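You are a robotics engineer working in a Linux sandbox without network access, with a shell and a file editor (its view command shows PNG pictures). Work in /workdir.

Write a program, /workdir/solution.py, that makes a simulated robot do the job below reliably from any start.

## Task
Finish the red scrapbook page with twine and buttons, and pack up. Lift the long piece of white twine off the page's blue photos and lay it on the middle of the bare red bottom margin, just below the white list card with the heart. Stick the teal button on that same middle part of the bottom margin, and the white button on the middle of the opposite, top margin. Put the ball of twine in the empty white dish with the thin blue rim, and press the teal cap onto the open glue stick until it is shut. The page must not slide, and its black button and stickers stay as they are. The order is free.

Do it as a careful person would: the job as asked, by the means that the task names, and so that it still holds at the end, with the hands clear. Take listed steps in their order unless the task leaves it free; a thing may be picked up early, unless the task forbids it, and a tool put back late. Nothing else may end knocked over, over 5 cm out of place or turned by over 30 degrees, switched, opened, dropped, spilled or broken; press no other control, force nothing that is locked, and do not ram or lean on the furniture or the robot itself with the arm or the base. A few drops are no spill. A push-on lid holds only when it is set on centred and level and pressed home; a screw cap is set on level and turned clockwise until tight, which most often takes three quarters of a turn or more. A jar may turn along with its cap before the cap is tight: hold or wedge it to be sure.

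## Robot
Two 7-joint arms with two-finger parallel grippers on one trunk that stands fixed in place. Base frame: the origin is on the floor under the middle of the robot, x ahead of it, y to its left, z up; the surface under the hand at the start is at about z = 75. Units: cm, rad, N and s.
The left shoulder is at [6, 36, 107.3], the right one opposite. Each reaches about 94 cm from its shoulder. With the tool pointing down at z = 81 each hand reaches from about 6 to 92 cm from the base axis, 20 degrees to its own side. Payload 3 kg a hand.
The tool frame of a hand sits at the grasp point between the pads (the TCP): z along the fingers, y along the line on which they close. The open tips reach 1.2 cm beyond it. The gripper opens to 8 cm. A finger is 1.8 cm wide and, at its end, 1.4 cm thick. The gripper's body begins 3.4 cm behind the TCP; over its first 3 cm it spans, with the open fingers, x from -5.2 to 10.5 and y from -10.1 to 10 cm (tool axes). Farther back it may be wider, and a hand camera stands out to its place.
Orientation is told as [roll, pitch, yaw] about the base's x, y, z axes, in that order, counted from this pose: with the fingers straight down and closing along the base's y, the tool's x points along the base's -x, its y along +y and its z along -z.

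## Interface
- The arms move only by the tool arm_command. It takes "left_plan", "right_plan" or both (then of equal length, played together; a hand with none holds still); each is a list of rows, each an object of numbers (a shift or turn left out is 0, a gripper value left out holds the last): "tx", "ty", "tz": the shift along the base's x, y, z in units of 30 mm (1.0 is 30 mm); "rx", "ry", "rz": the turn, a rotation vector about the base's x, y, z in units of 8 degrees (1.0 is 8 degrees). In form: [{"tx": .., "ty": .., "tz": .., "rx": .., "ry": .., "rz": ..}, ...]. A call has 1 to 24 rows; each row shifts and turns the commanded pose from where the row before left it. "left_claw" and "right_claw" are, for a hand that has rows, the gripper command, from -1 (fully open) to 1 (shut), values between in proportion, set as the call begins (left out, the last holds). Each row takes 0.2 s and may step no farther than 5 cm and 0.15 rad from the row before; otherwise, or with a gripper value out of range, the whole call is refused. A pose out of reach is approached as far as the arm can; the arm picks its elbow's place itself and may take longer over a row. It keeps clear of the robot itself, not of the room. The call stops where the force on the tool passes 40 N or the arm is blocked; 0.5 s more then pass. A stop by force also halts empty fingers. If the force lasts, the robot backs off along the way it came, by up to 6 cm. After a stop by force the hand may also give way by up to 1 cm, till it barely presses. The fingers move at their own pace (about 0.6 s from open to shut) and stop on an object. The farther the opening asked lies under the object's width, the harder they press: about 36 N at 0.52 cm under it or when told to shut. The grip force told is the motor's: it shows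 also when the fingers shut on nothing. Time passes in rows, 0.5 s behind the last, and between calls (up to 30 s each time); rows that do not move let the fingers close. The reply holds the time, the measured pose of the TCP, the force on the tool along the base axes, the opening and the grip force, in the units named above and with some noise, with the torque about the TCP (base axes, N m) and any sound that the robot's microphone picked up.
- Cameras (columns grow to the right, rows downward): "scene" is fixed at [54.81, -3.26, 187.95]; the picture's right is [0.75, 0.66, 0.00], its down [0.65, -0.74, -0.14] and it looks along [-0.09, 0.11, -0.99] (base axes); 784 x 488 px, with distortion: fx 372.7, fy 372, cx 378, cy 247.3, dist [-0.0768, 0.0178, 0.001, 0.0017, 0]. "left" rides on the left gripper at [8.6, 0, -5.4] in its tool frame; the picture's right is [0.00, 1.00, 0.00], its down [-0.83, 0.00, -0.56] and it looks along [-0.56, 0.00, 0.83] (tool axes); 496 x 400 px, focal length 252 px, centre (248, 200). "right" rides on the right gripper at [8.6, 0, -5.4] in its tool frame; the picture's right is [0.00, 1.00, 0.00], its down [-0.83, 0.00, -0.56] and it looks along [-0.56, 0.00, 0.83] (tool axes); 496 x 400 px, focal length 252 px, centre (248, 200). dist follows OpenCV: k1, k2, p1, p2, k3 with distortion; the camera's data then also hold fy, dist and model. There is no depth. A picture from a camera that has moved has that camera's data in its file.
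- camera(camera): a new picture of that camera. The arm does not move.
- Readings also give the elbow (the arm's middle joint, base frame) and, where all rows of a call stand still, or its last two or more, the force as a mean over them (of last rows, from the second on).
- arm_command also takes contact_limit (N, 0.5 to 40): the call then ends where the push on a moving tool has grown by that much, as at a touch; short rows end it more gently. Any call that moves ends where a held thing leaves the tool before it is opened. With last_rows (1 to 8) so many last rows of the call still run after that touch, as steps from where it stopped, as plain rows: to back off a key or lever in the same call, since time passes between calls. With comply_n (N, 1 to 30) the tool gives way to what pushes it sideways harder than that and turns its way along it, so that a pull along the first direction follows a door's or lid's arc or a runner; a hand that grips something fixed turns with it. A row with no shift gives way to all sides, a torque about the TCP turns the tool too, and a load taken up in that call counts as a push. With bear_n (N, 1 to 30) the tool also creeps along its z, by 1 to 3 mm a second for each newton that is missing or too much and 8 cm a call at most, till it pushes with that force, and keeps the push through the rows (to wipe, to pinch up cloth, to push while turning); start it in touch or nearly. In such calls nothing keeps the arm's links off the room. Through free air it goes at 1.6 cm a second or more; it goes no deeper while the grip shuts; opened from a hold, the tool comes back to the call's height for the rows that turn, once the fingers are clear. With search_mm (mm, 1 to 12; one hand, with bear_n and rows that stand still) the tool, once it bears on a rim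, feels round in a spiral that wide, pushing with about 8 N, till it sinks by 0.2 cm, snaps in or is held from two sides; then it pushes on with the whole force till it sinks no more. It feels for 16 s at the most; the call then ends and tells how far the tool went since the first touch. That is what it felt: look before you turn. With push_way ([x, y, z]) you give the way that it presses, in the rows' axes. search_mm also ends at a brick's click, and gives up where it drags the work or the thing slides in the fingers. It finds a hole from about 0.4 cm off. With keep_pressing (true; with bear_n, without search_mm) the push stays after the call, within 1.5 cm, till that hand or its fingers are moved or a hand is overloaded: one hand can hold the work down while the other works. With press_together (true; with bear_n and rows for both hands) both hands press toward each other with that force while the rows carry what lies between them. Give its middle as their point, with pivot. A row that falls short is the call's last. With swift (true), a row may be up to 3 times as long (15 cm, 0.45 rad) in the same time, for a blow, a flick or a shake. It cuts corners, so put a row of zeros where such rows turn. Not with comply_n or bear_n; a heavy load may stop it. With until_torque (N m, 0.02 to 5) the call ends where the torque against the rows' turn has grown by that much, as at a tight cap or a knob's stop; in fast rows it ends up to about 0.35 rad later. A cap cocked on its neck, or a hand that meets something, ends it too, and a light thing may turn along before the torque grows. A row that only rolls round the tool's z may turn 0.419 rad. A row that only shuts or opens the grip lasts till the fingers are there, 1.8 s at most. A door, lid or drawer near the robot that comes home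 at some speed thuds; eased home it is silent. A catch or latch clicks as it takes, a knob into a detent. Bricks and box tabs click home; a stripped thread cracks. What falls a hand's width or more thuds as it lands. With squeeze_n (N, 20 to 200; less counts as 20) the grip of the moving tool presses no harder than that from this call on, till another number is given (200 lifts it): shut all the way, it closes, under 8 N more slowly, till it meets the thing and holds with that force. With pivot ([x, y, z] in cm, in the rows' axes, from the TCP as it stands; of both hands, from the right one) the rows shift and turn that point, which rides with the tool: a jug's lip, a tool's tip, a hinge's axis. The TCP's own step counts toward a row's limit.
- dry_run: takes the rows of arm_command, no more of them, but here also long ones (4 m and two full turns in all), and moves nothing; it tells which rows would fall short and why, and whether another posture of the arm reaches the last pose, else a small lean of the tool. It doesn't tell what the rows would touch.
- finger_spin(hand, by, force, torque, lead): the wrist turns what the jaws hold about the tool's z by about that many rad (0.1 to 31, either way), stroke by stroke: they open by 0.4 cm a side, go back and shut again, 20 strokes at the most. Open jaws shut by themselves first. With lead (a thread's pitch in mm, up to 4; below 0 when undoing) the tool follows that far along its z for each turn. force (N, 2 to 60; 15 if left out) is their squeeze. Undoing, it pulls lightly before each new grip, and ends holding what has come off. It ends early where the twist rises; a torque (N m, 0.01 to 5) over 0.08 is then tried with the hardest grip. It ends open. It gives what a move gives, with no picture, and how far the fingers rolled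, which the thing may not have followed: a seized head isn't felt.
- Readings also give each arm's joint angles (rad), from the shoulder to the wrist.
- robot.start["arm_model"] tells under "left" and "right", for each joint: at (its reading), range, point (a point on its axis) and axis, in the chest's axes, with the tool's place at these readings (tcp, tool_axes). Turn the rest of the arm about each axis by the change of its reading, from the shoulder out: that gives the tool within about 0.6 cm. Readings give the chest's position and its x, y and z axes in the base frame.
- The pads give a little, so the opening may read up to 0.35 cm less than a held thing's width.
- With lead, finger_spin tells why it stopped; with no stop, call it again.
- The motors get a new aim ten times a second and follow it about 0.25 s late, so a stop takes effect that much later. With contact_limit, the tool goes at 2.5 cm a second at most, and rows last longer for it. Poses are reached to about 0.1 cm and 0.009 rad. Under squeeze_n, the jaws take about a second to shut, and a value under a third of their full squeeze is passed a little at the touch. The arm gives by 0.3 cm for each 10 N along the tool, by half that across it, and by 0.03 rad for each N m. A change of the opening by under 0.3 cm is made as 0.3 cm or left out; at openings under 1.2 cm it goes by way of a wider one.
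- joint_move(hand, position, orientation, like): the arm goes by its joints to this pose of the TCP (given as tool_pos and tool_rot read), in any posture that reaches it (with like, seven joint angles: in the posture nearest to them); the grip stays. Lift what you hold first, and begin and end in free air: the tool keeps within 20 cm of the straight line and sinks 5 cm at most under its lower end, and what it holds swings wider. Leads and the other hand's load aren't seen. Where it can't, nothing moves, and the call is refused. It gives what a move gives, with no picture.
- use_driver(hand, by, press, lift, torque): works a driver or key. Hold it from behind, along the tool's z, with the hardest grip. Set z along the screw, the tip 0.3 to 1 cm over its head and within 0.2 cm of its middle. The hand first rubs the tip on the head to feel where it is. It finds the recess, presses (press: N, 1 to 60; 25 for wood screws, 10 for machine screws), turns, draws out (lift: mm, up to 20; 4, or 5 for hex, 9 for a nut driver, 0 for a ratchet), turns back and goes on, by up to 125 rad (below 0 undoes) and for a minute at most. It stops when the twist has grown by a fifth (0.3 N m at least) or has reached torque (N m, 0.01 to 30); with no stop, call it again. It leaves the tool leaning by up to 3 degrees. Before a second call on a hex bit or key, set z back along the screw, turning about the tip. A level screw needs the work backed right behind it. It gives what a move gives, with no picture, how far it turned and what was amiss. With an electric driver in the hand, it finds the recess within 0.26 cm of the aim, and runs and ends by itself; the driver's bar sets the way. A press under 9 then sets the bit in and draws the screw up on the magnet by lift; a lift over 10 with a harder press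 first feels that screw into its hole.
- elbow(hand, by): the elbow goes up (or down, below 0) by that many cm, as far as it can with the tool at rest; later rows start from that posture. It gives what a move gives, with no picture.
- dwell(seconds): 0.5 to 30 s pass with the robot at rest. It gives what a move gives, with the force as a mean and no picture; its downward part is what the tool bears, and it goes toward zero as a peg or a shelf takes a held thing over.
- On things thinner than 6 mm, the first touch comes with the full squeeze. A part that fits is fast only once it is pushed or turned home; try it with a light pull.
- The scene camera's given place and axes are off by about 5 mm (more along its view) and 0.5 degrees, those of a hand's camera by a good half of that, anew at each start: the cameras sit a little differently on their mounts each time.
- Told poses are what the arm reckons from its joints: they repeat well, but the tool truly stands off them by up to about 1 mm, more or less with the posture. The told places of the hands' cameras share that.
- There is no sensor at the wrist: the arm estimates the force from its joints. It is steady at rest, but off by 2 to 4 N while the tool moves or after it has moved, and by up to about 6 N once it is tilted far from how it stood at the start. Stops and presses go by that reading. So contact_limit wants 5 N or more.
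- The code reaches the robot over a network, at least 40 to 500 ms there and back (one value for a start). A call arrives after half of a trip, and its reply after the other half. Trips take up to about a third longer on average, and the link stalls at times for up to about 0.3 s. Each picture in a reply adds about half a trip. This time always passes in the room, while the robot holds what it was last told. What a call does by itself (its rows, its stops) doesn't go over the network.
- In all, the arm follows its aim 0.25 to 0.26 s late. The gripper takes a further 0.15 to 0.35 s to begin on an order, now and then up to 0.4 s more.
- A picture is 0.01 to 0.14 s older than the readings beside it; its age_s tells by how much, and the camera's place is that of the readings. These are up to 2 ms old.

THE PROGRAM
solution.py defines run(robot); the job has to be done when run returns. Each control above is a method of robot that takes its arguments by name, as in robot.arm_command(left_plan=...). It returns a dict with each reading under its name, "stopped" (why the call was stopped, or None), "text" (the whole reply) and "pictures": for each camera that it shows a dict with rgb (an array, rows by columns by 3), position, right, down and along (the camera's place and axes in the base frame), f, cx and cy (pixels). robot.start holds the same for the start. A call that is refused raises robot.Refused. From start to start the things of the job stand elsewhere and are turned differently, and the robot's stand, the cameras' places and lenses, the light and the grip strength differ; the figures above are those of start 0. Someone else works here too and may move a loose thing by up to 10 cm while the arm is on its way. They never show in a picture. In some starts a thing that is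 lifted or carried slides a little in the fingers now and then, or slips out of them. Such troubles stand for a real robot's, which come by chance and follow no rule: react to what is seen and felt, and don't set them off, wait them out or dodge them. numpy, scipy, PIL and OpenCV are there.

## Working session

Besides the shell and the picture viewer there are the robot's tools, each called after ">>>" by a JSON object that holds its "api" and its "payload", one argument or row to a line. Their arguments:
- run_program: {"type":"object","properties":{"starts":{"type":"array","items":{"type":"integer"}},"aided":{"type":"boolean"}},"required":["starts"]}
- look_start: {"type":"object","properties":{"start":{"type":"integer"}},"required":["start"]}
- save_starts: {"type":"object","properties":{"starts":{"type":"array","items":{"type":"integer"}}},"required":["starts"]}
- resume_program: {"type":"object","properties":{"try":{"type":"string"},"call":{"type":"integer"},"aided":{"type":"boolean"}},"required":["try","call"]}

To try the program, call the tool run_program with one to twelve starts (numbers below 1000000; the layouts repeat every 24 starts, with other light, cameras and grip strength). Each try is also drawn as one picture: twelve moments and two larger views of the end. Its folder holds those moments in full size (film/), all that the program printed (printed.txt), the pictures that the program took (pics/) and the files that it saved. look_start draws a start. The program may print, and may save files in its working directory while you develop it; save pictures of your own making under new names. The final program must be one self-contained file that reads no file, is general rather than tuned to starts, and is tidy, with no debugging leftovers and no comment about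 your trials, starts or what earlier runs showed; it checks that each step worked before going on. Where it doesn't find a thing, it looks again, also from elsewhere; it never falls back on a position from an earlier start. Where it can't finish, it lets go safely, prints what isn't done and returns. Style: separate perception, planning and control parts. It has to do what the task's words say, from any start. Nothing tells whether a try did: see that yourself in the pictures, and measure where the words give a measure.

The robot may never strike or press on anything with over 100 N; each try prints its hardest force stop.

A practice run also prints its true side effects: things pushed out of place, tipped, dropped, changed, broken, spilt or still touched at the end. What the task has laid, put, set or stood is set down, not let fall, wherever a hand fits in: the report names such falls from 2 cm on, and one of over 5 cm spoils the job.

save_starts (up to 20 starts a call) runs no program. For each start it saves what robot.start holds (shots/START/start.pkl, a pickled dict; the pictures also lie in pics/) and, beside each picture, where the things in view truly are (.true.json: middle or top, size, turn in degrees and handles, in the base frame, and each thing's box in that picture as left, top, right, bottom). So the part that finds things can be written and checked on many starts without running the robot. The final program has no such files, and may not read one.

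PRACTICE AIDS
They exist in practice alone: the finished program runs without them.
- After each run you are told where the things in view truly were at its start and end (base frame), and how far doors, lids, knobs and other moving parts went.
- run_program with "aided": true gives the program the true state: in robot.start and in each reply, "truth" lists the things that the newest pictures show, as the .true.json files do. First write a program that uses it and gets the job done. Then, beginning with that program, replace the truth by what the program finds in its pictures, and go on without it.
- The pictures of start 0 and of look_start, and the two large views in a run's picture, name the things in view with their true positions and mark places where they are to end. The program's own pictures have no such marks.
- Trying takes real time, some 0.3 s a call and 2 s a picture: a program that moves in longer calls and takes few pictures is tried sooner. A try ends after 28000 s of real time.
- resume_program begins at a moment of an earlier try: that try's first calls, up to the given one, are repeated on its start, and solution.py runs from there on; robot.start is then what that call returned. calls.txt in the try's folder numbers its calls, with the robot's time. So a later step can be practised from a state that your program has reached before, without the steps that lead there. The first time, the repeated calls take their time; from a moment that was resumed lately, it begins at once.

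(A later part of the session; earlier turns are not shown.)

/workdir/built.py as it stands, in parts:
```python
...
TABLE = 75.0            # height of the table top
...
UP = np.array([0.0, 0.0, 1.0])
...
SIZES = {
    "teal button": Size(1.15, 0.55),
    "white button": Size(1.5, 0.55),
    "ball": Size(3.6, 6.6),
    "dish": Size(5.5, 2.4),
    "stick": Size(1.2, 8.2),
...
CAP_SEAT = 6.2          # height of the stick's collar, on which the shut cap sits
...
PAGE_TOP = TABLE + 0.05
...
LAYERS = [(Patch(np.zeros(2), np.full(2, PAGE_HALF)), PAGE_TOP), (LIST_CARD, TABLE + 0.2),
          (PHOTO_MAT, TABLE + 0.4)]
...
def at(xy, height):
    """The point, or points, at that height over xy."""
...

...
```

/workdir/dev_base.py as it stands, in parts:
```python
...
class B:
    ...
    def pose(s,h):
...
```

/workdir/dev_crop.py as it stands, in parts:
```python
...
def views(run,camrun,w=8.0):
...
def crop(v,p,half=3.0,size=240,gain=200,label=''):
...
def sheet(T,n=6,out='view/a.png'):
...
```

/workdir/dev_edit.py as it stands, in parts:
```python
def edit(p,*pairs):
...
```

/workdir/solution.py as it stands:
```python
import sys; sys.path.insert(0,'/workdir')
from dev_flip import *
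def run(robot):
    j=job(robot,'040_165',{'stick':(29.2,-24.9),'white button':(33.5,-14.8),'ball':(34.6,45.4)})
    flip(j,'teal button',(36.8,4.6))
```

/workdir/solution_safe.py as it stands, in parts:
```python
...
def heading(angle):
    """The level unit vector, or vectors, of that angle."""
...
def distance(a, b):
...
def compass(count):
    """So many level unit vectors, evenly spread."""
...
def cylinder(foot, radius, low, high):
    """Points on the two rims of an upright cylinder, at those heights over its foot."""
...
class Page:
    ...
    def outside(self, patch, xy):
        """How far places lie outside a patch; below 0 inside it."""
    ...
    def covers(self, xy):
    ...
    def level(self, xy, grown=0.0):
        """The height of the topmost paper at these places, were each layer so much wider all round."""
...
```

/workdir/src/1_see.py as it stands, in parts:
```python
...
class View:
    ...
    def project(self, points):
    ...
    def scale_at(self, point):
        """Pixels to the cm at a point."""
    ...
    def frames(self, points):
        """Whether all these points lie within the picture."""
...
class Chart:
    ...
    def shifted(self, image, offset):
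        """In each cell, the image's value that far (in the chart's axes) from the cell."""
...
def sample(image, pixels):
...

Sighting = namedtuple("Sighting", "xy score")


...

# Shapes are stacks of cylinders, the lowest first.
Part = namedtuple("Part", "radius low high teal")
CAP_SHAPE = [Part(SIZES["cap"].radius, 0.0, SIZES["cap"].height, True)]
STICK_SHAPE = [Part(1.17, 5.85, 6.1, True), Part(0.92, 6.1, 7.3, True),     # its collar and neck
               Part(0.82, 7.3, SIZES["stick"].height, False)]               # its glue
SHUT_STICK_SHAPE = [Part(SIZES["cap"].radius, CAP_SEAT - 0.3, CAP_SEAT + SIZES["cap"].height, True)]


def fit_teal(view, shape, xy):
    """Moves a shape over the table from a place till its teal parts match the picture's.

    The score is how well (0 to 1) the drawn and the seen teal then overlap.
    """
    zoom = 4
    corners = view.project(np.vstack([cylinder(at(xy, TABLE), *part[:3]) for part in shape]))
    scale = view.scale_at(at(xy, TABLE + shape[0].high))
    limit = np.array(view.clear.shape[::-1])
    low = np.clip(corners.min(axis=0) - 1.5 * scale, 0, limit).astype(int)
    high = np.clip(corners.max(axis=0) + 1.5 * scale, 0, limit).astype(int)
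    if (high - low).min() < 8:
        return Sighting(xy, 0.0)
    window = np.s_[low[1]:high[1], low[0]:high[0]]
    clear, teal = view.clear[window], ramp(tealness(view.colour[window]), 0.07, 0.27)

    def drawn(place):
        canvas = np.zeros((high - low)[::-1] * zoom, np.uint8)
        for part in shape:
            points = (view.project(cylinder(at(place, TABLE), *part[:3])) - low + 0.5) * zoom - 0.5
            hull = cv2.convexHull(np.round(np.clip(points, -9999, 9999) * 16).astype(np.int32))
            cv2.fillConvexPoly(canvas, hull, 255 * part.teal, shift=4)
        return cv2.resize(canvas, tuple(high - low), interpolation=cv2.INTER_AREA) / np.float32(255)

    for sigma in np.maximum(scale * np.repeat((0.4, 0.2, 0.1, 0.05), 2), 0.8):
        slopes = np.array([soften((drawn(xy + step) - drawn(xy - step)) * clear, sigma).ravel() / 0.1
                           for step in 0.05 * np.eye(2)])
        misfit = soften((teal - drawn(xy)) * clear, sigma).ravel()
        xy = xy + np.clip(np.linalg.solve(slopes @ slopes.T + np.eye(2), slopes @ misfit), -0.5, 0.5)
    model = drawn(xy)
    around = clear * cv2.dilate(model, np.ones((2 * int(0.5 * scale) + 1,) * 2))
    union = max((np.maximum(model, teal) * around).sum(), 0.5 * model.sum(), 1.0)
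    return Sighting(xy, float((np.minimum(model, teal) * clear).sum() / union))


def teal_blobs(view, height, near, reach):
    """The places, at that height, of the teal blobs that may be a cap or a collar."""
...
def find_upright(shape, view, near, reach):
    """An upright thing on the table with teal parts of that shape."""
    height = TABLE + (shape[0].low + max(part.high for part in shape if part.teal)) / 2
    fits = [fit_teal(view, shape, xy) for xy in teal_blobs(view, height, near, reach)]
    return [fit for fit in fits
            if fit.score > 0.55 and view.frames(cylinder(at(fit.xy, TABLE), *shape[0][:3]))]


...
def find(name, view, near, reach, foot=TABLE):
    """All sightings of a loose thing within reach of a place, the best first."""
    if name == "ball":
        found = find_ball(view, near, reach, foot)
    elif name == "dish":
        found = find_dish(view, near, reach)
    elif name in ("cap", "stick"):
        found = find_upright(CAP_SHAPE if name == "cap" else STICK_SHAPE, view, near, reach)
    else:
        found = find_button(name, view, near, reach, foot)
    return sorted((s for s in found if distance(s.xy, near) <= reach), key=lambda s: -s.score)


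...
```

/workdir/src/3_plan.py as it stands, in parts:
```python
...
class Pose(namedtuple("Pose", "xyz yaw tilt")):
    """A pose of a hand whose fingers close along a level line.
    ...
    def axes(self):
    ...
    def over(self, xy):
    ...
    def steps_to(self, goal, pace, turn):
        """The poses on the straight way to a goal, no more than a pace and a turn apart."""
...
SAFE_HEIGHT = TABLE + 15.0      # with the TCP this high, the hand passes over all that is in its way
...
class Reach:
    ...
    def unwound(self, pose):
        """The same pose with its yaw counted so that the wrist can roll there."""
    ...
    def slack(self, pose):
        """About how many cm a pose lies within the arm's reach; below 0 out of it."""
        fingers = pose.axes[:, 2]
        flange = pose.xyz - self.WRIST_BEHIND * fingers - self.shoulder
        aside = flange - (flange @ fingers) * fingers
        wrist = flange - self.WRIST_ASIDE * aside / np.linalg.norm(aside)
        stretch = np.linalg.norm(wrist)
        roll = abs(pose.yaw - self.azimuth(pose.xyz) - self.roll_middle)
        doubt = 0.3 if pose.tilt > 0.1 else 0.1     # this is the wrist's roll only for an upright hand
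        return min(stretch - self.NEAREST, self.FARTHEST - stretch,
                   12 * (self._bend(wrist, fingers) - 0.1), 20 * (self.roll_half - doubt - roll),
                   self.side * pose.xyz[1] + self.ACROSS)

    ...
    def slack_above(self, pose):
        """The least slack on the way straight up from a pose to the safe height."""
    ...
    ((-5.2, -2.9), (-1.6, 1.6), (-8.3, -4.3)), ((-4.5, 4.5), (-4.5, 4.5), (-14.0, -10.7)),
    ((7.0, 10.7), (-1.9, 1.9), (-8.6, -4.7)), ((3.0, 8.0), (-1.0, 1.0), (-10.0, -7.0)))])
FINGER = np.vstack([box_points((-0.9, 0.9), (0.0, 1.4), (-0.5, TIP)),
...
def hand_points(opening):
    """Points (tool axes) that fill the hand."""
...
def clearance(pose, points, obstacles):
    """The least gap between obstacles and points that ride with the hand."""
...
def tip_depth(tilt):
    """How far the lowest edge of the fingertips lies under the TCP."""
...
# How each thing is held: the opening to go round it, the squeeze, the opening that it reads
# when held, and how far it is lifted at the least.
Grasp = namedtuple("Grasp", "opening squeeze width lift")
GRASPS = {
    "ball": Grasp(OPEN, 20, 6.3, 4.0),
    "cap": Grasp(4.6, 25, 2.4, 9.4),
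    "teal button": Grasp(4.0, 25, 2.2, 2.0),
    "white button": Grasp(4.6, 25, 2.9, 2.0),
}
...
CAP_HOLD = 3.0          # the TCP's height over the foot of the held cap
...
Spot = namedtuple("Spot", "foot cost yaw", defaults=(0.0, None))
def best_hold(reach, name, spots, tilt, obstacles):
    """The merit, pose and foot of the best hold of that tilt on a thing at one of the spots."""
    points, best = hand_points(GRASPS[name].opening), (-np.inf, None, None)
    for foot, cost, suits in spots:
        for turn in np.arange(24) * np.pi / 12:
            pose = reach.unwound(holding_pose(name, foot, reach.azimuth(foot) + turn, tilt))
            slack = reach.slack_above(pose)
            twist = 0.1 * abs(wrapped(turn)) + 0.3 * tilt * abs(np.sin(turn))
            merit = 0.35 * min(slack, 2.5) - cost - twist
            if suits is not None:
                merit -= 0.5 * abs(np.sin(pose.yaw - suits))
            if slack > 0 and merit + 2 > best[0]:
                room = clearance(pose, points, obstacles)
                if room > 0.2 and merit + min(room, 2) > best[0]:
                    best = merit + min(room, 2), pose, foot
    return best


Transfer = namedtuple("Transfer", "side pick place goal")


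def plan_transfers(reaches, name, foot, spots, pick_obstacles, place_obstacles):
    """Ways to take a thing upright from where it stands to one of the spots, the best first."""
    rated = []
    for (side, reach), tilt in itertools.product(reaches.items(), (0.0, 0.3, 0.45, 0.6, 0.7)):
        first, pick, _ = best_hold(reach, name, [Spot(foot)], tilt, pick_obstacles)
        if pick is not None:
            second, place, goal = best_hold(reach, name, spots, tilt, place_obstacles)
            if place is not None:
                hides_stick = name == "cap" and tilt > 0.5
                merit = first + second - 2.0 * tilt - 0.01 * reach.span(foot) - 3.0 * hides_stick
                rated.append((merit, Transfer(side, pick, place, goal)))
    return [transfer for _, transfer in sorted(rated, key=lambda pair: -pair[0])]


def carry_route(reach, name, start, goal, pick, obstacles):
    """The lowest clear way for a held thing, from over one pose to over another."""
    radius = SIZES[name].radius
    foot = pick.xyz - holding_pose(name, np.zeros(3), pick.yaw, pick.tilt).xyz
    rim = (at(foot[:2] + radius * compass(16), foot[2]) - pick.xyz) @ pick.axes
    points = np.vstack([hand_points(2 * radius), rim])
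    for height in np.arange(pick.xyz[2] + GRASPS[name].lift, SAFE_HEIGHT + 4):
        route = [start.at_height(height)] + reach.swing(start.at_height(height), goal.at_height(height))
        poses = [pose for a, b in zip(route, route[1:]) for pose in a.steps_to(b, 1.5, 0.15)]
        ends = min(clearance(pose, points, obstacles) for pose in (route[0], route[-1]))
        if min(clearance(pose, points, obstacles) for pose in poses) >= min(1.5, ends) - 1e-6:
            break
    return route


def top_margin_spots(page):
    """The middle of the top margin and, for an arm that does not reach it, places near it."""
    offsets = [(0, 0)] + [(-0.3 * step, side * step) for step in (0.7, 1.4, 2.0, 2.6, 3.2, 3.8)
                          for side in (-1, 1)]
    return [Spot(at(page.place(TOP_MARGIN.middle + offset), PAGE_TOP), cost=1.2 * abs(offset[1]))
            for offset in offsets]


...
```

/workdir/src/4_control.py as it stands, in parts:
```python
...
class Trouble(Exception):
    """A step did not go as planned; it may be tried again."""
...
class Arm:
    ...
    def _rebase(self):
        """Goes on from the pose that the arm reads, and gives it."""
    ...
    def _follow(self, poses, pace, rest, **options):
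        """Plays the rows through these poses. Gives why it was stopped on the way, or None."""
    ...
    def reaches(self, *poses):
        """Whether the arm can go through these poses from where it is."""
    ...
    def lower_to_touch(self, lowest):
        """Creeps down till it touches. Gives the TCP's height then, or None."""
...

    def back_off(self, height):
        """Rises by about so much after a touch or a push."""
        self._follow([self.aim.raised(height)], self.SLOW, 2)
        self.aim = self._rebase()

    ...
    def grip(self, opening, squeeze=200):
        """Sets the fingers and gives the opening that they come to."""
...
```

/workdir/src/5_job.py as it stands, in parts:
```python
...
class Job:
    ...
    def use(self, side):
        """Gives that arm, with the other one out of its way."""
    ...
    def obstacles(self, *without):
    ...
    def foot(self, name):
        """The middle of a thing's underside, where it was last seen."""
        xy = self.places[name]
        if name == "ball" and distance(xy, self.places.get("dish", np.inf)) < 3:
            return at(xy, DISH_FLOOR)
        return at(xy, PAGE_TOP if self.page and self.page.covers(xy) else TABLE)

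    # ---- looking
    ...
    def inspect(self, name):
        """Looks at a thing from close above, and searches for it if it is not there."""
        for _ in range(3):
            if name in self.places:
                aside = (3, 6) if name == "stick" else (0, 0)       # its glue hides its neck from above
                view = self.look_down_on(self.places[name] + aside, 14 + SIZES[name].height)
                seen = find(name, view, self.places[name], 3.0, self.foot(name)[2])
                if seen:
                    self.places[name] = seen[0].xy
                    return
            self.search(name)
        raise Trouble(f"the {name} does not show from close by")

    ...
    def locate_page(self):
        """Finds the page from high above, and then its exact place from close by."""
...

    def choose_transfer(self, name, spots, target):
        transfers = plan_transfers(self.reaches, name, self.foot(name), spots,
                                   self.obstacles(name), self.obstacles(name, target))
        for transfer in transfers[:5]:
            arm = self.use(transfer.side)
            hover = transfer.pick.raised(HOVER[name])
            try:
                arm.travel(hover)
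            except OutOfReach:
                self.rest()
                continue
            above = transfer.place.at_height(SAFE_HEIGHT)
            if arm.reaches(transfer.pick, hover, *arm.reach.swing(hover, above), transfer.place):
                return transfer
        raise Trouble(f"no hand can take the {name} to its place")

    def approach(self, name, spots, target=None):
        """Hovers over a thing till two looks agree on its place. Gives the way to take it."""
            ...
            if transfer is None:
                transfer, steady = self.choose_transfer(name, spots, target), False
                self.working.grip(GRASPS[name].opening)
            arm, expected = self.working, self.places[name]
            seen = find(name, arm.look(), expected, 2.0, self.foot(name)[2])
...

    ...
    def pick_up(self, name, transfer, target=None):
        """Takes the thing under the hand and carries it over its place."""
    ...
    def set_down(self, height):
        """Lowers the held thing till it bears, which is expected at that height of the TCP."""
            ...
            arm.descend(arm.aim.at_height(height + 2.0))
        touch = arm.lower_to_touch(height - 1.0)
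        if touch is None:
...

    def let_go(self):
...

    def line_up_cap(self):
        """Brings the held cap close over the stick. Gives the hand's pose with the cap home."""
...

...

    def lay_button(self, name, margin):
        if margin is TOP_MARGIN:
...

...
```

```bash
cd /workdir && cp ckpt_040.py solution.py; sed -n 1,60p src/2_page.py; grep -h "slipped" runs/0[2-4]*/printed.txt | sort | uniq -c; grep -l "slipped" runs/0[2-4]*/printed.txt
```

```text
# ======================================================================================
# Perception: the page and the twine
# ======================================================================================

class Page:
    """Where the page lies. Its own axes point to its top and to its left."""

    def __init__(self, middle, angle):
        self.middle, self.angle = np.asarray(middle, float), wrapped(angle)
        self.axes = heading(angle + np.array([0, np.pi / 2]))

    def place(self, local):
        return self.middle + np.asarray(local) @ self.axes

    def local(self, xy):
        return (np.asarray(xy)[..., :2] - self.middle) @ self.axes.T

    def outside(self, patch, xy):
        """How far places lie outside a patch; below 0 inside it."""
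        beyond = np.abs(self.local(xy) - patch.middle) - patch.half
        return np.linalg.norm(np.maximum(beyond, 0), axis=-1) + np.minimum(beyond.max(axis=-1), 0)

    def covers(self, xy):
        return np.abs(self.local(xy)).max(axis=-1) < PAGE_HALF

    def level(self, xy, grown=0.0):
        """The height of the topmost paper at these places, were each layer so much wider all round."""
        return np.max([np.where(self.outside(patch, xy) < grown, top, TABLE) for patch, top in LAYERS],
                      axis=0)


def find_page(view):
    """The middle of the largest red area, and the page if that area is all of it."""
    chart = Chart(view, view.origin[:2], 45, TABLE, 8)
    red = ((chart.blur(redness(chart.colour), 0.1) > 0.2) * chart.seen).astype(np.uint8)
    red = cv2.morphologyEx(red, cv2.MORPH_CLOSE, np.ones((5, 5)))
    _, labels, stats, _ = cv2.connectedComponentsWithStats(red)
    if len(stats) < 2 or stats[1:, cv2.CC_STAT_AREA].max() < 40 * chart.scale ** 2:
        return None, None
    cells = np.argwhere(labels == 1 + stats[1:, cv2.CC_STAT_AREA].argmax())
    middle, size, degrees = cv2.minAreaRect(cells.astype(np.float32))
    middle = chart.place(middle)
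    if np.abs(np.array(size) / chart.scale - 2 * PAGE_HALF).max() > 0.9:
        return middle, None
    pale = (saturation(chart.colour) < 0.15) * chart.colour.min(axis=-1) * chart.seen
    ways = [Page(middle, np.radians(degrees) + quarter * np.pi / 2) for quarter in range(4)]
    return middle, max(ways, key=lambda page: pale[page.outside(LIST_CARD, chart.places) < 0].mean())


def paleness(chart):
    """High on white, low on all that is dark or coloured."""
    return np.minimum(chart.colour.min(axis=-1), 1.5)


def ridges(chart, image, count=16):
    """For so many directions, how far a line as thin as twine stands out of the image."""
    reach = int(0.5 * chart.scale)
    places = np.moveaxis(np.mgrid[-reach:reach + 1, -reach:reach + 1], 0, -1) / chart.scale
    layers = []
    for along in heading(np.arange(count) * np.pi / count):
      2 In getting clear: the ball slipped out of the fingers.
      2 In getting clear: the white button slipped out of the fingers.
runs/020_start83/printed.txt
runs/023_start96/printed.txt
runs/034_start132/printed.txt
runs/040_start175/printed.txt
```

```bash
cd /workdir && cat dev_upic.py dev_mock.py dev_run.py | head -220; ls runs/040_start170
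```

```text
"""Views of an unaided run without log (offset taken as 0)."""
import glob,os,cv2,numpy as np,built as B
from dev_pic import picfiles,loadpic
class URun:
    def __init__(s,d):
        s.d='runs/'+d.replace('_','_start'); s.files=picfiles(s.d); s.side=[f[:-4].split('_')[-1] for f in s.files]; s.cam={}
        s.calls=[int(l.split()[0]) for l in open(s.d+'/calls.txt') if l.split()[-1]=='camera']
        for side in set(s.side):
            s.cam[side]=B.HandCamera(np.zeros(3)); s.cam[side].calibrate([loadpic(f) for f,x in zip(s.files,s.side) if x==side][:5])
    def view(s,i,w=8.0): return B.View(loadpic(s.files[i]),s.cam[s.side[i]],w)
def sheet(r,idx,n=4,z=0.8,out='view/a.png'):
    T=[]
    for i in idx:
        t=cv2.resize(cv2.imread(r.files[i]),None,fx=z,fy=z); cv2.putText(t,f'{i} c{r.calls[i]}',(3,14),0,0.5,(0,255,0),1); T.append(t)
    T+=[T[0]*0]*(-len(T)%n); cv2.imwrite(out,np.vstack([np.hstack(T[k:k+n]) for k in range(0,len(T),n)]))
if __name__=='__main__':
    import sys; sheet(URun(sys.argv[1]),[int(a) for a in sys.argv[2:]])
"""Control-flow smoke test: kinematic robot, perception replaced by the truth, random failures."""
import sys,pickle,numpy as np,built as B
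from scipy.spatial.transform import Rotation as Ro
from dev_truth import key
K=np.array([(7.2,-6.5),(-1.5,-6.1),(-2.7,-6.4),(-3.2,-8.2),(-4.2,-8.6),(-5.5,-5.0),(-4.8,-3.8),(-2.3,-2.3)]); L=np.r_[0,np.cumsum(B.distance(K[1:],K[:-1]))]; J0=np.array([np.interp(np.arange(0,L[-1],0.2),L,c) for c in K.T]).T
def go(s,pf,seed):
    rng=np.random.default_rng(seed); k=key(s); d=k['bm'][:2]-[56.8,5.4]; k.setdefault('cap',np.r_[d+[42,-24],0])
    W={n:k[n.split()[0]][:2].copy() for n in B.SIZES}; P=B.Page(d+[69.6,3.0],np.radians(-5)); bad=lambda:rng.random()<pf
    class Rob:
        class Refused(Exception): pass
        def __init__(r):
            r.start=pickle.load(open(f'shots/{s}/start.pkl','rb')); r.st=dict(r.start); r.held=None; r.n=0; r.t=0
        def arm_command(r,**kw):
            r.n+=1; side='left' if 'left_plan' in kw else 'right'; rows=kw[side+'_plan']; assert 1<=len(rows)<=24; r.t+=0.2*len(rows)+0.8
            p=np.array(r.st[side+'_tool_pos'],float); R=Ro.from_euler('xyz',r.st[side+'_tool_rot']); stop=None
            for w in rows:
                dp=3*np.array([w.get(a,0) for a in('tx','ty','tz')]); dr=np.radians(8*np.array([w.get(a,0) for a in('rx','ry','rz')]))
                assert np.linalg.norm(dp)<=5 and np.linalg.norm(dr)<=0.15,(dp,dr)
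                p=p+dp; R=Ro.from_rotvec(dr)*R
                floor={'ball':79.9,'cap':84.25 if B.distance(p[:2],W['stick'])<1 else 78}.get(r.held,76.9 if r.st[side+'_grip_width']<0.1 else 76.5 if R.as_matrix()[2,2]<0.97 else float(P.level(p[:2]))+1.22)
                if kw.get('contact_limit')==5 and p[2]<floor: stop='touch'; break
            if r.held and r.held!='x': W[r.held]=p[:2].copy()
            if r.held and rng.random()<pf/5: r.held=None; r.st[side+'_grip_width']=0; stop='slipped'
            if side+'_claw' in kw:
                assert -1<=kw[side+'_claw']<=1; w=(1-kw[side+'_claw'])*4; r.held=None
                if w==0 and p[2]<80:
                    for n in B.GRASPS:
                        if B.distance(W[n],p[:2])<1.5: r.held=n; w=B.GRASPS[n].width
                r.st[side+'_grip_width']=w
            r.st.update({side+'_tool_pos':p,side+'_tool_rot':R.as_euler('xyz'),'stopped':stop,'text':''}); return dict(r.st)
        def dry_run(r,**kw): return {'text':'fall short' if bad() else 'ok'}
        def joint_move(r,hand,position,orientation,like): r.st.update({hand+'_tool_pos':position,hand+'_tool_rot':orientation}); return dict(r.st)
        def camera(r,camera):
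            r.n+=1; r.t+=0.5; T=B.tool_axes(Ro.from_euler('xyz',r.st[camera+'_tool_rot'])); p=dict(r.start['pictures'][camera]); ax=B.HandCamera.SEAT_AXES@T.T
            p.update(position=r.st[camera+'_tool_pos']+T@B.HandCamera.SEAT,right=ax[0],down=ax[1],along=ax[2]); return {'pictures':{camera:p}}
    see=lambda n,near,reach:[] if bad() or B.distance(W[n],near)>reach else [B.Sighting(W[n].copy(),1.0)]
    B.find=lambda n,v,near,reach,*a,**k:see(n,near,reach); B.find_dish=lambda v,near,reach,**k:see('dish',near,reach); B.find_upright=lambda sh,v,near,reach:see('stick',near,reach)
    B.find_held_cap=lambda v,f:None if bad() else f; B.find_page=lambda v:(None,None) if bad() else (P.middle,P); B.drift=lambda *a:np.zeros(2)
    t=np.arange(110)*0.2; tw=lambda:P.place(B.BOTTOM_MARGIN.middle+rng.normal(0,0.7,2)+np.c_[1.4*np.sin(t/3.6),4.6*np.cos(t/3.6)])
    B.find_laid_twine=lambda *a:None if bad() else tw(); B.find_twine_on_photos=lambda *a:None if bad() else P.place(J0)
    r=Rob(); B.run(r); print('start',s,'calls',r.n,'time %.0f'%r.t)
if __name__=='__main__':
    for s in sys.argv[2:]: go(int(s),float(sys.argv[1]),int(s))
import built as B, numpy as np, json, traceback, sys, time, pickle
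np.set_printoptions(precision=2,suppress=True,linewidth=200)
KEEP={'ball of twine':'ball','bead dish':'dish','glue stick':'stick','glue stick cap':'cap','long piece of twine':'twine','scrapbook page':'page','page bottom margin':'bm','page top margin':'tm'}
def short(truth):
    o={}
    for t in truth or []:
        n=KEEP.get(t['name'])
        if t['name']=='self-adhesive button': n={(2.3,0.6):'teal',(3.0,0.6):'white'}.get((t['size'][0],t['size'][2]))
        if n: o[n]=t.get('centre',t.get('top'))
    return o
class Spy:
    def __init__(s,robot):
        s.r=robot; s.start=robot.start; s.Refused=robot.Refused; s.f=open('log.txt','w'); s.n=0; s.side='left'
    def __getattr__(s,name):
        def call(**kw):
            fr=sys._getframe(1); st=[]
            while fr and len(st)<9:
                if fr.f_code.co_filename.endswith('built.py') and not fr.f_code.co_name.startswith(('_','<')) and fr.f_code.co_name not in('run','attempt','move','picture','safely','do_and_check'): st.append(fr.f_code.co_name)
                fr=fr.f_back
            s.n+=1
            try: r=getattr(s.r,name)(**kw)
            except Exception as e:
                s.f.write(f'{s.n} {name} REFUSED {e}\n'); s.f.flush(); raise
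            side=kw.get('camera') or next((k[:-5] for k in kw if k.endswith('_plan')),s.side); s.side=side
            opt={k:(round(v,2) if isinstance(v,float) else v) for k,v in kw.items() if not k.endswith('_plan') and k not in('camera','push_way')}
            line=f"{s.n} {'/'.join(st[::-1])} {name[:3]} {side[0]}{len(kw.get(side+'_plan',[])) or ''} {opt or ''}"
            if name=='camera' and 'clock' not in r: line+=' '+json.dumps(short(r.get('truth'))).replace('"','').replace(' ','')
            elif name=='dry_run': line+=' '+r['text'][:300].replace('\n',' ')
            else:
                line+=f" t{r['clock']:.1f} p{np.array(r[side+'_tool_pos'])} F{np.array(r[side+'_wrist_force']).round(1)} w{r[side+'_grip_width']} g{r[side+'_grasp_force']} q{np.array(r[side+'_joint angles'])[[2,4,5]].round(1)}"
                if r.get('stopped'): line+=' STOP '+str(r['stopped'])
                if r.get('heard'): line+=' HEARD '+str(r['heard'])
                if name=='camera': line+=' '+json.dumps(short(r.get('truth'))).replace('"','').replace(' ','')
            s.f.write(line+'\n'); s.f.flush(); return r
        return call
def ticket():
    import os
    for n in range(999):
        try: os.mkdir(f'/tmp/tickets/{n}'); return n
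        except FileExistsError: pass
        except Exception: return int(np.random.default_rng().integers(999))
def spy_on(spy,name,fmt):
    f=getattr(B,name)
    def g(*a,**k):
        r=f(*a,**k); t=fmt(r,*a,**k)
        if t: spy.f.write('   '+name+' '+t+'\n'); spy.f.flush()
        return r
    setattr(B,name,g)
def run(robot,tweak=None,main=None):
    spy=Spy(robot); charts=[]
    spy_on(spy,'find',lambda r,n,v,near,reach,*a:reach<20 and n+' '+' '.join('%s %.2f'%(s.xy,s.score) for s in r))
    spy_on(spy,'most_agreed',lambda r,S:'%s of %d'%(r,len(S)))
    spy_on(spy,'find_dish',lambda r,v,near,reach,**k:k and ' '.join('%s %.2f'%(s.xy,s.score) for s in r)+'.')
    spy_on(spy,'find_held_cap',lambda r,v,h:str(None if r is None else (r-v.tcp,v.tcp)))
    spy_on(spy,'drift',lambda r,*a:str(r))
    spy_on(spy,'plan_lay',lambda r,rc,p,t,o:str(r and (p.local(r[0].xyz),round(r[0].yaw,2),p.local(r[-1].xyz)-B.BOTTOM_MARGIN.middle,round(r[-1].yaw,2))))
    spy_on(spy,'plan_nudge',lambda r,rc,p,t,*a:(charts.append(('nudge',p.middle,p.angle,t,r and [tuple(x) for x in r])),str(r and (p.local(r[0].xyz)-B.BOTTOM_MARGIN.middle,(r[1].xyz-r[0].xyz)[:2]@p.axes.T,round(r[1].yaw-r[0].yaw,2))))[1])
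    spy_on(spy,'twine_is_tidy',lambda r,p,t:'%s share %.2f mid %s'%(r,(p.outside(B.BOTTOM_MARGIN,t)<0.1).mean(),p.local(t).mean(0)-B.BOTTOM_MARGIN.middle))
    spy_on(spy,'find_upright',lambda r,sh,*a:sh is B.SHUT_STICK_SHAPE and ' '.join('%s %.2f'%(s.xy,s.score) for s in r)+'.')
    spy_on(spy,'find_page',lambda r,v:'%s %s'%(r[0],r[1] and round(np.degrees(r[1].angle),2)))
    def laid(r,c,b):
        charts.append(('chart',c.middle,c.axes,c.mid_cell,np.uint8(np.clip(c.colour*150,0,255)),r,spy.n)); pickle.dump(charts,open('charts.pkl','wb'))
        return 'None' if r is None else '%d %s'%(len(r),r.mean(0))
    spy_on(spy,'find_laid_twine',laid)
    t=time.process_time()
    try:
        if tweak: tweak(ticket(),spy)
        job=B.Job(spy)
        for side,arm in job.arms.items(): spy.f.write('offset %s %.3f %.3f %.3f\n'%(side[0],*arm.camera.offset))
        (main or B.Job.run)(job)
    except Exception as e:
        spy.f.write(traceback.format_exc()); print('CRASH',repr(e))
    spy.f.write('cpu %.0f\n'%(time.process_time()-t)); spy.f.close()
calls.txt
film
film.png
pics
printed.txt
solution.py
```

```bash
cd /workdir && cat > /tmp/t.py <<'E'
from dev_crop import *
V=views('041_168','040_168'); p=np.array([40.9,-22.2,76.2])
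for i,v in enumerate(V): print(i,np.round(v.origin-p,1))
sheet([crop(v,p,gain=280,size=200,label=str(i)) for i,v in enumerate(V)],5)
E
PYTHONPATH=. python /tmp/t.py
```

```text
Traceback (most recent call last):
  File "/tmp/t.py", line 1, in <module>
    from dev_crop import *
  File "/workdir/dev_crop.py", line 2, in <module>
    import sys,pickle,cv2,numpy as np,built as B
ModuleNotFoundError: No module named 'cv2'
```

View /workdir/view/a.png

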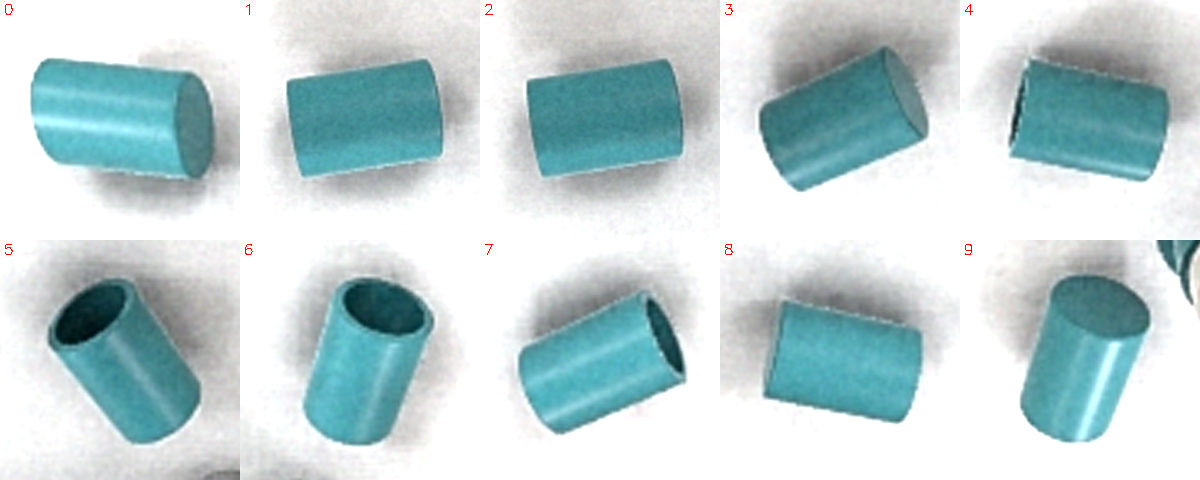

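```bash
cd /workdir && cat dev_edit.py && cat > dev_e1.py <<'E'
from dev_edit import edit
edit('src/1_see.py',
('''Sighting = namedtuple("Sighting", "xy score")
''','''Sighting = namedtuple("Sighting", "xy score angle", defaults=(None,))      # angle: of a fallen cap
'''),
('''# Shapes are stacks of cylinders, the lowest first.
Part = namedtuple("Part", "radius low high teal")
CAP_SHAPE = [Part(SIZES["cap"].radius, 0.0, SIZES["cap"].height, True)]
STICK_SHAPE = [Part(1.17, 5.85, 6.1, True), Part(0.92, 6.1, 7.3, True),     # its collar and neck
               Part(0.82, 7.3, SIZES["stick"].height, False)]               # its glue
SHUT_STICK_SHAPE = [Part(SIZES["cap"].radius, CAP_SEAT - 0.3, CAP_SEAT + SIZES["cap"].height, True)]
''','''Part = namedtuple("Part", "rims teal")


def stack(*parts):
    """The shape of upright cylinders (radius, low, high, whether teal) on the table, lowest first."""
    return [Part(cylinder(TABLE * UP, *sizes), teal) for *sizes, teal in parts]


CAP_SHAPE = stack((SIZES["cap"].radius, 0.0, SIZES["cap"].height, True))
STICK_SHAPE = stack((1.17, 5.85, 6.1, True), (0.92, 6.1, 7.3, True),        # its collar and neck
                    (0.82, 7.3, SIZES["stick"].height, False))              # its glue
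SHUT_STICK_SHAPE = stack((SIZES["cap"].radius, CAP_SEAT - 0.3, CAP_SEAT + SIZES["cap"].height, True))


def fallen_cap_shape(angle):
    """The cap on its side, along that heading."""
    radius, height = SIZES["cap"]
    rims = cylinder(np.zeros(3), radius, -height / 2, height / 2)
    return [Part(Rotation.from_euler("yz", [np.pi / 2, angle]).apply(rims) + (TABLE + radius) * UP, True)]
'''),
('''    corners = view.project(np.vstack([cylinder(at(xy, TABLE), *part[:3]) for part in shape]))
    scale = view.scale_at(at(xy, TABLE + shape[0].high))
''','''    corners = view.project(at(xy, 0.0) + np.vstack([part.rims for part in shape]))
    scale = view.scale_at(at(xy, shape[0].rims[:, 2].max()))
'''),
('''(view.project(cylinder(at(place, TABLE), *part[:3])) - low''','''(view.project(at(place, 0.0) + part.rims) - low'''),
('''    model = drawn(xy)
    around''','''    if not view.frames(at(xy, 0.0) + shape[0].rims):
        return Sighting(xy, 0.0)
    model = drawn(xy)
    around'''),
('''    height = TABLE + (shape[0].low + max(part.high for part in shape if part.teal)) / 2
    fits = [fit_teal(view, shape, xy) for xy in teal_blobs(view, height, near, reach)]
    return [fit for fit in fits
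            if fit.score > 0.55 and view.frames(cylinder(at(fit.xy, TABLE), *shape[0][:3]))]
''','''    heights = np.concatenate([part.rims[:, 2] for part in shape if part.teal])
    blobs = teal_blobs(view, (heights.min() + heights.max()) / 2, near, reach)
    return [fit for fit in (fit_teal(view, shape, xy) for xy in blobs) if fit.score > 0.55]


def find_cap(view, near, reach):
    """The cap as it stands or, where that matches clearly better, as it lies on its side."""
    for xy in teal_blobs(view, TABLE + SIZES["cap"].height / 2, near, reach):
        best = fit_teal(view, CAP_SHAPE, xy)
        if best.score < 0.85:
            fallen = max((fit_teal(view, fallen_cap_shape(angle), xy)._replace(angle=angle)
                          for angle in np.arange(16) * np.pi / 16), key=lambda fit: fit.score)
            best = fallen if fallen.score > max(best.score + 0.1, 0.7) else best
        if best.score > 0.55:
            yield best


def hollowness(view, middle, way):
    """How much darker than its rim the cap's end is that lies that way from its middle.

    About 0 for its top and for an end that does not show, 0.3 and more for its mouth.
    """
    radius, height = SIZES["cap"]
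    end = middle + way * height / 2
    if (view.origin - end) @ way < 0.3 * distance(view.origin, end):
        return 0.0
    spokes = Rotation.align_vectors([way], [UP])[0].apply(at(compass(32), 0.0))
    inside, rim = (sample(view.colour[..., 1], view.project(end + share * radius * spokes)[None])
                   for share in (0.4, 0.95))
    return float(1 - np.median(inside) / np.median(rim))
'''),
('''    elif name in ("cap", "stick"):
        found = find_upright(CAP_SHAPE if name == "cap" else STICK_SHAPE, view, near, reach)
''','''    elif name == "cap":
        found = find_cap(view, near, reach)
    elif name == "stick":
        found = find_upright(STICK_SHAPE, view, near, reach)
'''))
edit('src/3_plan.py',
('''doubt = 0.3 if pose.tilt > 0.1 else 0.1     # this is the wrist's roll only for an upright hand''',
 '''doubt = 0.3 if abs(pose.tilt) > 0.1 else 0.1    # it is the wrist's roll only for an upright hand'''),
('''((3.0, 8.0), (-1.0, 1.0), (-10.0, -7.0)))])''','''((3.0, 8.0), (-1.0, 1.0), (-10.0, -7.0)),
    ((-6.0, -6.0), (-5.0, 5.0), (-26.0, -14.0)))])'''),
('''Grasp(4.0, 25, 2.2, 2.0)''','''Grasp(4.0, 25, 2.2, 1.3)'''),
('''Grasp(4.6, 25, 2.9, 2.0)''','''Grasp(4.6, 25, 2.9, 1.3)'''),
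('''and how far it is lifted at the least.''','''and how high over the table it is carried at the least.'''),
('''0.3 * tilt * abs(np.sin(turn))''','''0.3 * abs(tilt * np.sin(turn))'''),
('''Transfer = namedtuple("Transfer", "side pick place goal")


def plan_transfers(reaches, name, foot, spots, pick_obstacles, place_obstacles):
    """Ways to take a thing upright from where it stands to one of the spots, the best first."""
    rated = []
    for (side, reach), tilt in itertools.product(reaches.items(), (0.0, 0.3, 0.45, 0.6, 0.7)):
        first, pick, _ = best_hold(reach, name, [Spot(foot)], tilt, pick_obstacles)
        if pick is not None:
            second, place, goal = best_hold(reach, name, spots, tilt, place_obstacles)
''','''Transfer = namedtuple("Transfer", "side pick place goal")

# The hand's tilts as it picks a thing and as it sets it down.
UPRIGHT = [(tilt, tilt) for tilt in (0.0, 0.3, 0.45, 0.6, 0.7)]
TURNING = (0.86, -0.53)     # as near to a quarter turn as the table lets it


def plan_transfers(reaches, name, foot, spots, tilts, pick_obstacles, place_obstacles):
    """Ways to take a thing from where it stands to one of the spots, the best first."""
    rated = []
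    for (side, reach), (tilt, last_tilt) in itertools.product(reaches.items(), tilts):
        first, pick, _ = best_hold(reach, name, [Spot(foot)], tilt, pick_obstacles)
        if pick is not None:
            second, place, goal = best_hold(reach, name, spots, last_tilt, place_obstacles)
'''),
('''def carry_route(''','''def plan_rightings(reaches, foot, mouth, spots, obstacles):
    """Ways to take the fallen cap, its mouth at that heading, to one of the spots, the best first.

    A hand that has room to come from behind its top stands it up. Any other lays it down
    where there is that room.
    """
    rated, points = [], hand_points(GRASPS["cap"].opening)
    held_at = foot + at((SIZES["cap"].height / 2 - CAP_HOLD) * heading(mouth), 0.25)
    for (side, reach), turn, tilt in itertools.product(reaches.items(), (0.0, np.pi),
                                                       (-0.3, 0.0, 0.3, 0.6, TURNING[0])):
        pick = reach.unwound(Pose(held_at + tip_depth(tilt) * UP, mouth + np.pi + turn, tilt))
        room = min(reach.slack_above(pick), clearance(pick, points, obstacles) - 0.3, 2.0)
        if room > 0:
            stands = (turn, tilt) == (0.0, TURNING[0])
            _, place, goal = best_hold(reach, "cap", spots, TURNING[stands], obstacles)
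            if place is not None and not stands:
                place = reach.unwound(pick.over(goal)._replace(yaw=place.yaw + turn))
            if place is not None and reach.slack_above(place) > 0:
                rated.append((room + 3.0 * stands - abs(tilt), Transfer(side, pick, place, goal)))
    return [transfer for _, transfer in sorted(rated, key=lambda pair: -pair[0])]


def carry_route('''),
('''    for height in np.arange(pick.xyz[2] + GRASPS[name].lift, SAFE_HEIGHT + 4):
''','''    hang = max(-(points @ pose.axes[2]).min() for pose in start.steps_to(goal, np.inf, 0.15))
    for height in np.arange(TABLE + hang + GRASPS[name].lift, SAFE_HEIGHT + 4):
'''),
('''def top_margin_spots(page):''','''def free_spots(page, obstacles, near):
    """Places on the bare table, between the robot and the page, with room to lean a hand far over."""
    places = np.array(list(itertools.product((32.0, 37.0, 42.0), np.arange(-35.0, 46.0, 5.0))))
    places = places[page.outside(LAYERS[0][0], places) > 12]
    gaps = np.min([np.full(len(places), 12.0)] + [distance(places, o.xy) - o.radius for o in obstacles],
                  axis=0)
    costs = 0.03 * distance(places, near) + 0.4 * (12 - gaps)
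    return [Spot(at(places[index], TABLE), costs[index]) for index in costs.argsort()[:12]]


def top_margin_spots(page):'''))
edit('src/4_control.py',
('''    def back_off(self''','''    def drag(self, shift, force):
        """Bears down on what it touches, and moves so far along the table."""
        self._follow([self.aim.shifted(shift)], 0.1, 1, bear_n=force, push_way=[0.0, 0.0, -1.0])
        self.aim = self._rebase()

    def back_off(self'''))
edit('src/5_job.py',
('''        return at(xy, PAGE_TOP if self.page and self.page.covers(xy) else TABLE)
''','''        return at(xy, self.page.level(xy) if self.page else TABLE)

    def room_near(self, name):
        """Spots where there is room to turn a thing."""
        if self.page is None:
            self.locate_page()
        return free_spots(self.page, self.obstacles(name), self.places[name])
'''),
('''        """Looks at a thing from close above, and searches for it if it is not there."""''',
 '''        """Gives a thing's sighting and the view from close above; searches if it is not there."""'''),
('''aside, 14 + SIZES[name].height)''','''aside, 21)'''),
('''                    self.places[name] = seen[0].xy
                    return
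            self.search''','''                    self.places[name] = seen[0].xy
                    return seen[0], view
            self.search'''),
('''    def choose_transfer(self, name, spots, target):
        transfers = plan_transfers(self.reaches, name, self.foot(name), spots,
                                   self.obstacles(name), self.obstacles(name, target))
        for transfer in transfers[:5]:
            arm = self.use(transfer.side)
''','''    def choose_transfer(self, name, transfers):
        """Gives the first of these ways that an arm can go, with its hand open over the thing."""
        for transfer in transfers[:5]:
            arm = self.use(transfer.side)
            arm.grip(GRASPS[name].opening)
'''),
('''    def approach(self, name, spots, target=None):''','''    def approach(self, name, spots, target=None, tilts=UPRIGHT):'''),
('''                transfer, steady = self.choose_transfer(name, spots, target), False
                self.working.grip(GRASPS[name].opening)
''','''                transfers = plan_transfers(self.reaches, name, self.foot(name), spots, tilts,
                                           self.obstacles(name), self.obstacles(name, target))
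                transfer, steady = self.choose_transfer(name, transfers), False
'''),
('''arm.lower_to_touch(height - 1.0)''','''arm.lower_to_touch(height - 1.6)'''),
('''    def line_up_cap(self):''','''    def mouth_of(self, cap):
        """The heading of the fallen cap's open end."""
        middle = at(cap.xy, TABLE + SIZES["cap"].radius)
        for angle in (cap.angle, cap.angle + np.pi):
            ...

    def stand_cap_up(self):
        """Sets the cap on its mouth, in case it has slipped and landed otherwise."""
        for _ in range(self.TRIES):
            cap, view = self.inspect("cap")
            if cap.angle is not None:
                spots, mouth = self.room_near("cap"), self.mouth_of(cap)
                transfer = self.choose_transfer("cap", plan_rightings(
                    self.reaches, self.foot("cap"), mouth, spots, self.obstacles("cap")))
            elif hollowness(view, at(cap.xy, TABLE + SIZES["cap"].height / 2), UP) > 0.3:
                transfer = self.approach("cap", self.room_near("cap"), tilts=[TURNING[::-1]])
            else:
                return
            self.pick_up("cap", transfer)
            self.set_down(transfer.place.xyz[2])
            self.let_go()
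        raise Trouble("the cap does not stand on its mouth")

    def line_up_cap(self):'''),
('''    def lay_button(self''','''    def turn_over(self, name):
        """Stands a button on its rim, and draws its top on till it comes down on its other side."""
        transfer = self.approach(name, self.room_near(name), tilts=[TURNING])
        self.pick_up(name, transfer)
        self.set_down(transfer.place.xyz[2])
        self.working.drag(-1.4 * SIZES[name].radius * heading(transfer.place.yaw), 8.0)
        self.let_go()

    def lay_button(self'''))
E
python dev_e1.py && ./dev_build.sh && cat > dev_t1.py <<'E'
from dev_crop import *
import time
V=views('041_168','040_168'); p=np.array([40.9,-22.2,76.2])
for i,v in enumerate(V):
    t=time.time(); s=B.find('cap',v,p[:2],4); up=B.find_upright(B.CAP_SHAPE,v,p[:2],4)
    h=[round(B.hollowness(v,B.at(s[0].xy,76.22),B.at(B.heading(a),0)),2) for a in np.radians([-62,118])] if s else None
    print(i,np.round(v.origin-p,1),[(np.round(x.xy,2),round(x.score,2),x.angle and round(np.degrees(x.angle))) for x in s],[round(x.score,2) for x in up],h,round(time.time()-t,2))
E
python dev_t1.py
```

```text
def edit(p,*pairs):
    s=open(p).read()
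    for a,b in pairs:
        assert s.count(a)==1,(s.count(a),a)
        s=s.replace(a,b)
    open(p,'w').write(s)
0 [ 1.3 13.3 20.6] [(array([ 40.79, -22.07]), 0.92, 124)] [0.66] [0.0, 0.09] 0.1
1 [ 1.2  0.4 15.4] [(array([ 40.83, -22.12]), 0.94, 124)] [0.64] [0.0, 0.0] 0.14
2 [ 1.2  0.4 15.4] [(array([ 40.83, -22.12]), 0.94, 124)] [0.64] [0.0, 0.0] 0.14
3 [-13.5  -0.3  16.1] [(array([ 40.94, -22.14]), 0.89, 124)] [0.56] [0.0, 0.0] 0.09
4 [-9.3 -9.5 16.1] [(array([ 40.8 , -22.06]), 0.94, 124)] [] [0.0, 0.0] 0.09
5 [  0.2 -13.2  16.1] [(array([ 40.75, -22.11]), 0.93, 124)] [0.69] [0.68, 0.0] 0.09
6 [ 9.4 -9.2 16.1] [(array([ 40.75, -22.22]), 0.94, 124)] [0.81] [0.52, 0.0] 0.09
7 [13.2  0.3 16.1] [(array([ 40.79, -22.24]), 0.93, 124)] [0.56] [0.0, 0.0] 0.09
8 [ 9.2  9.7 16.1] [(array([ 40.89, -22.27]), 0.94, 124)] [] [0.0, 0.0] 0.09
9 [-9.8  9.3 16.2] [(array([ 40.93, -22.16]), 0.9, 124)] [0.77] [0.0, 0.08] 0.09
```

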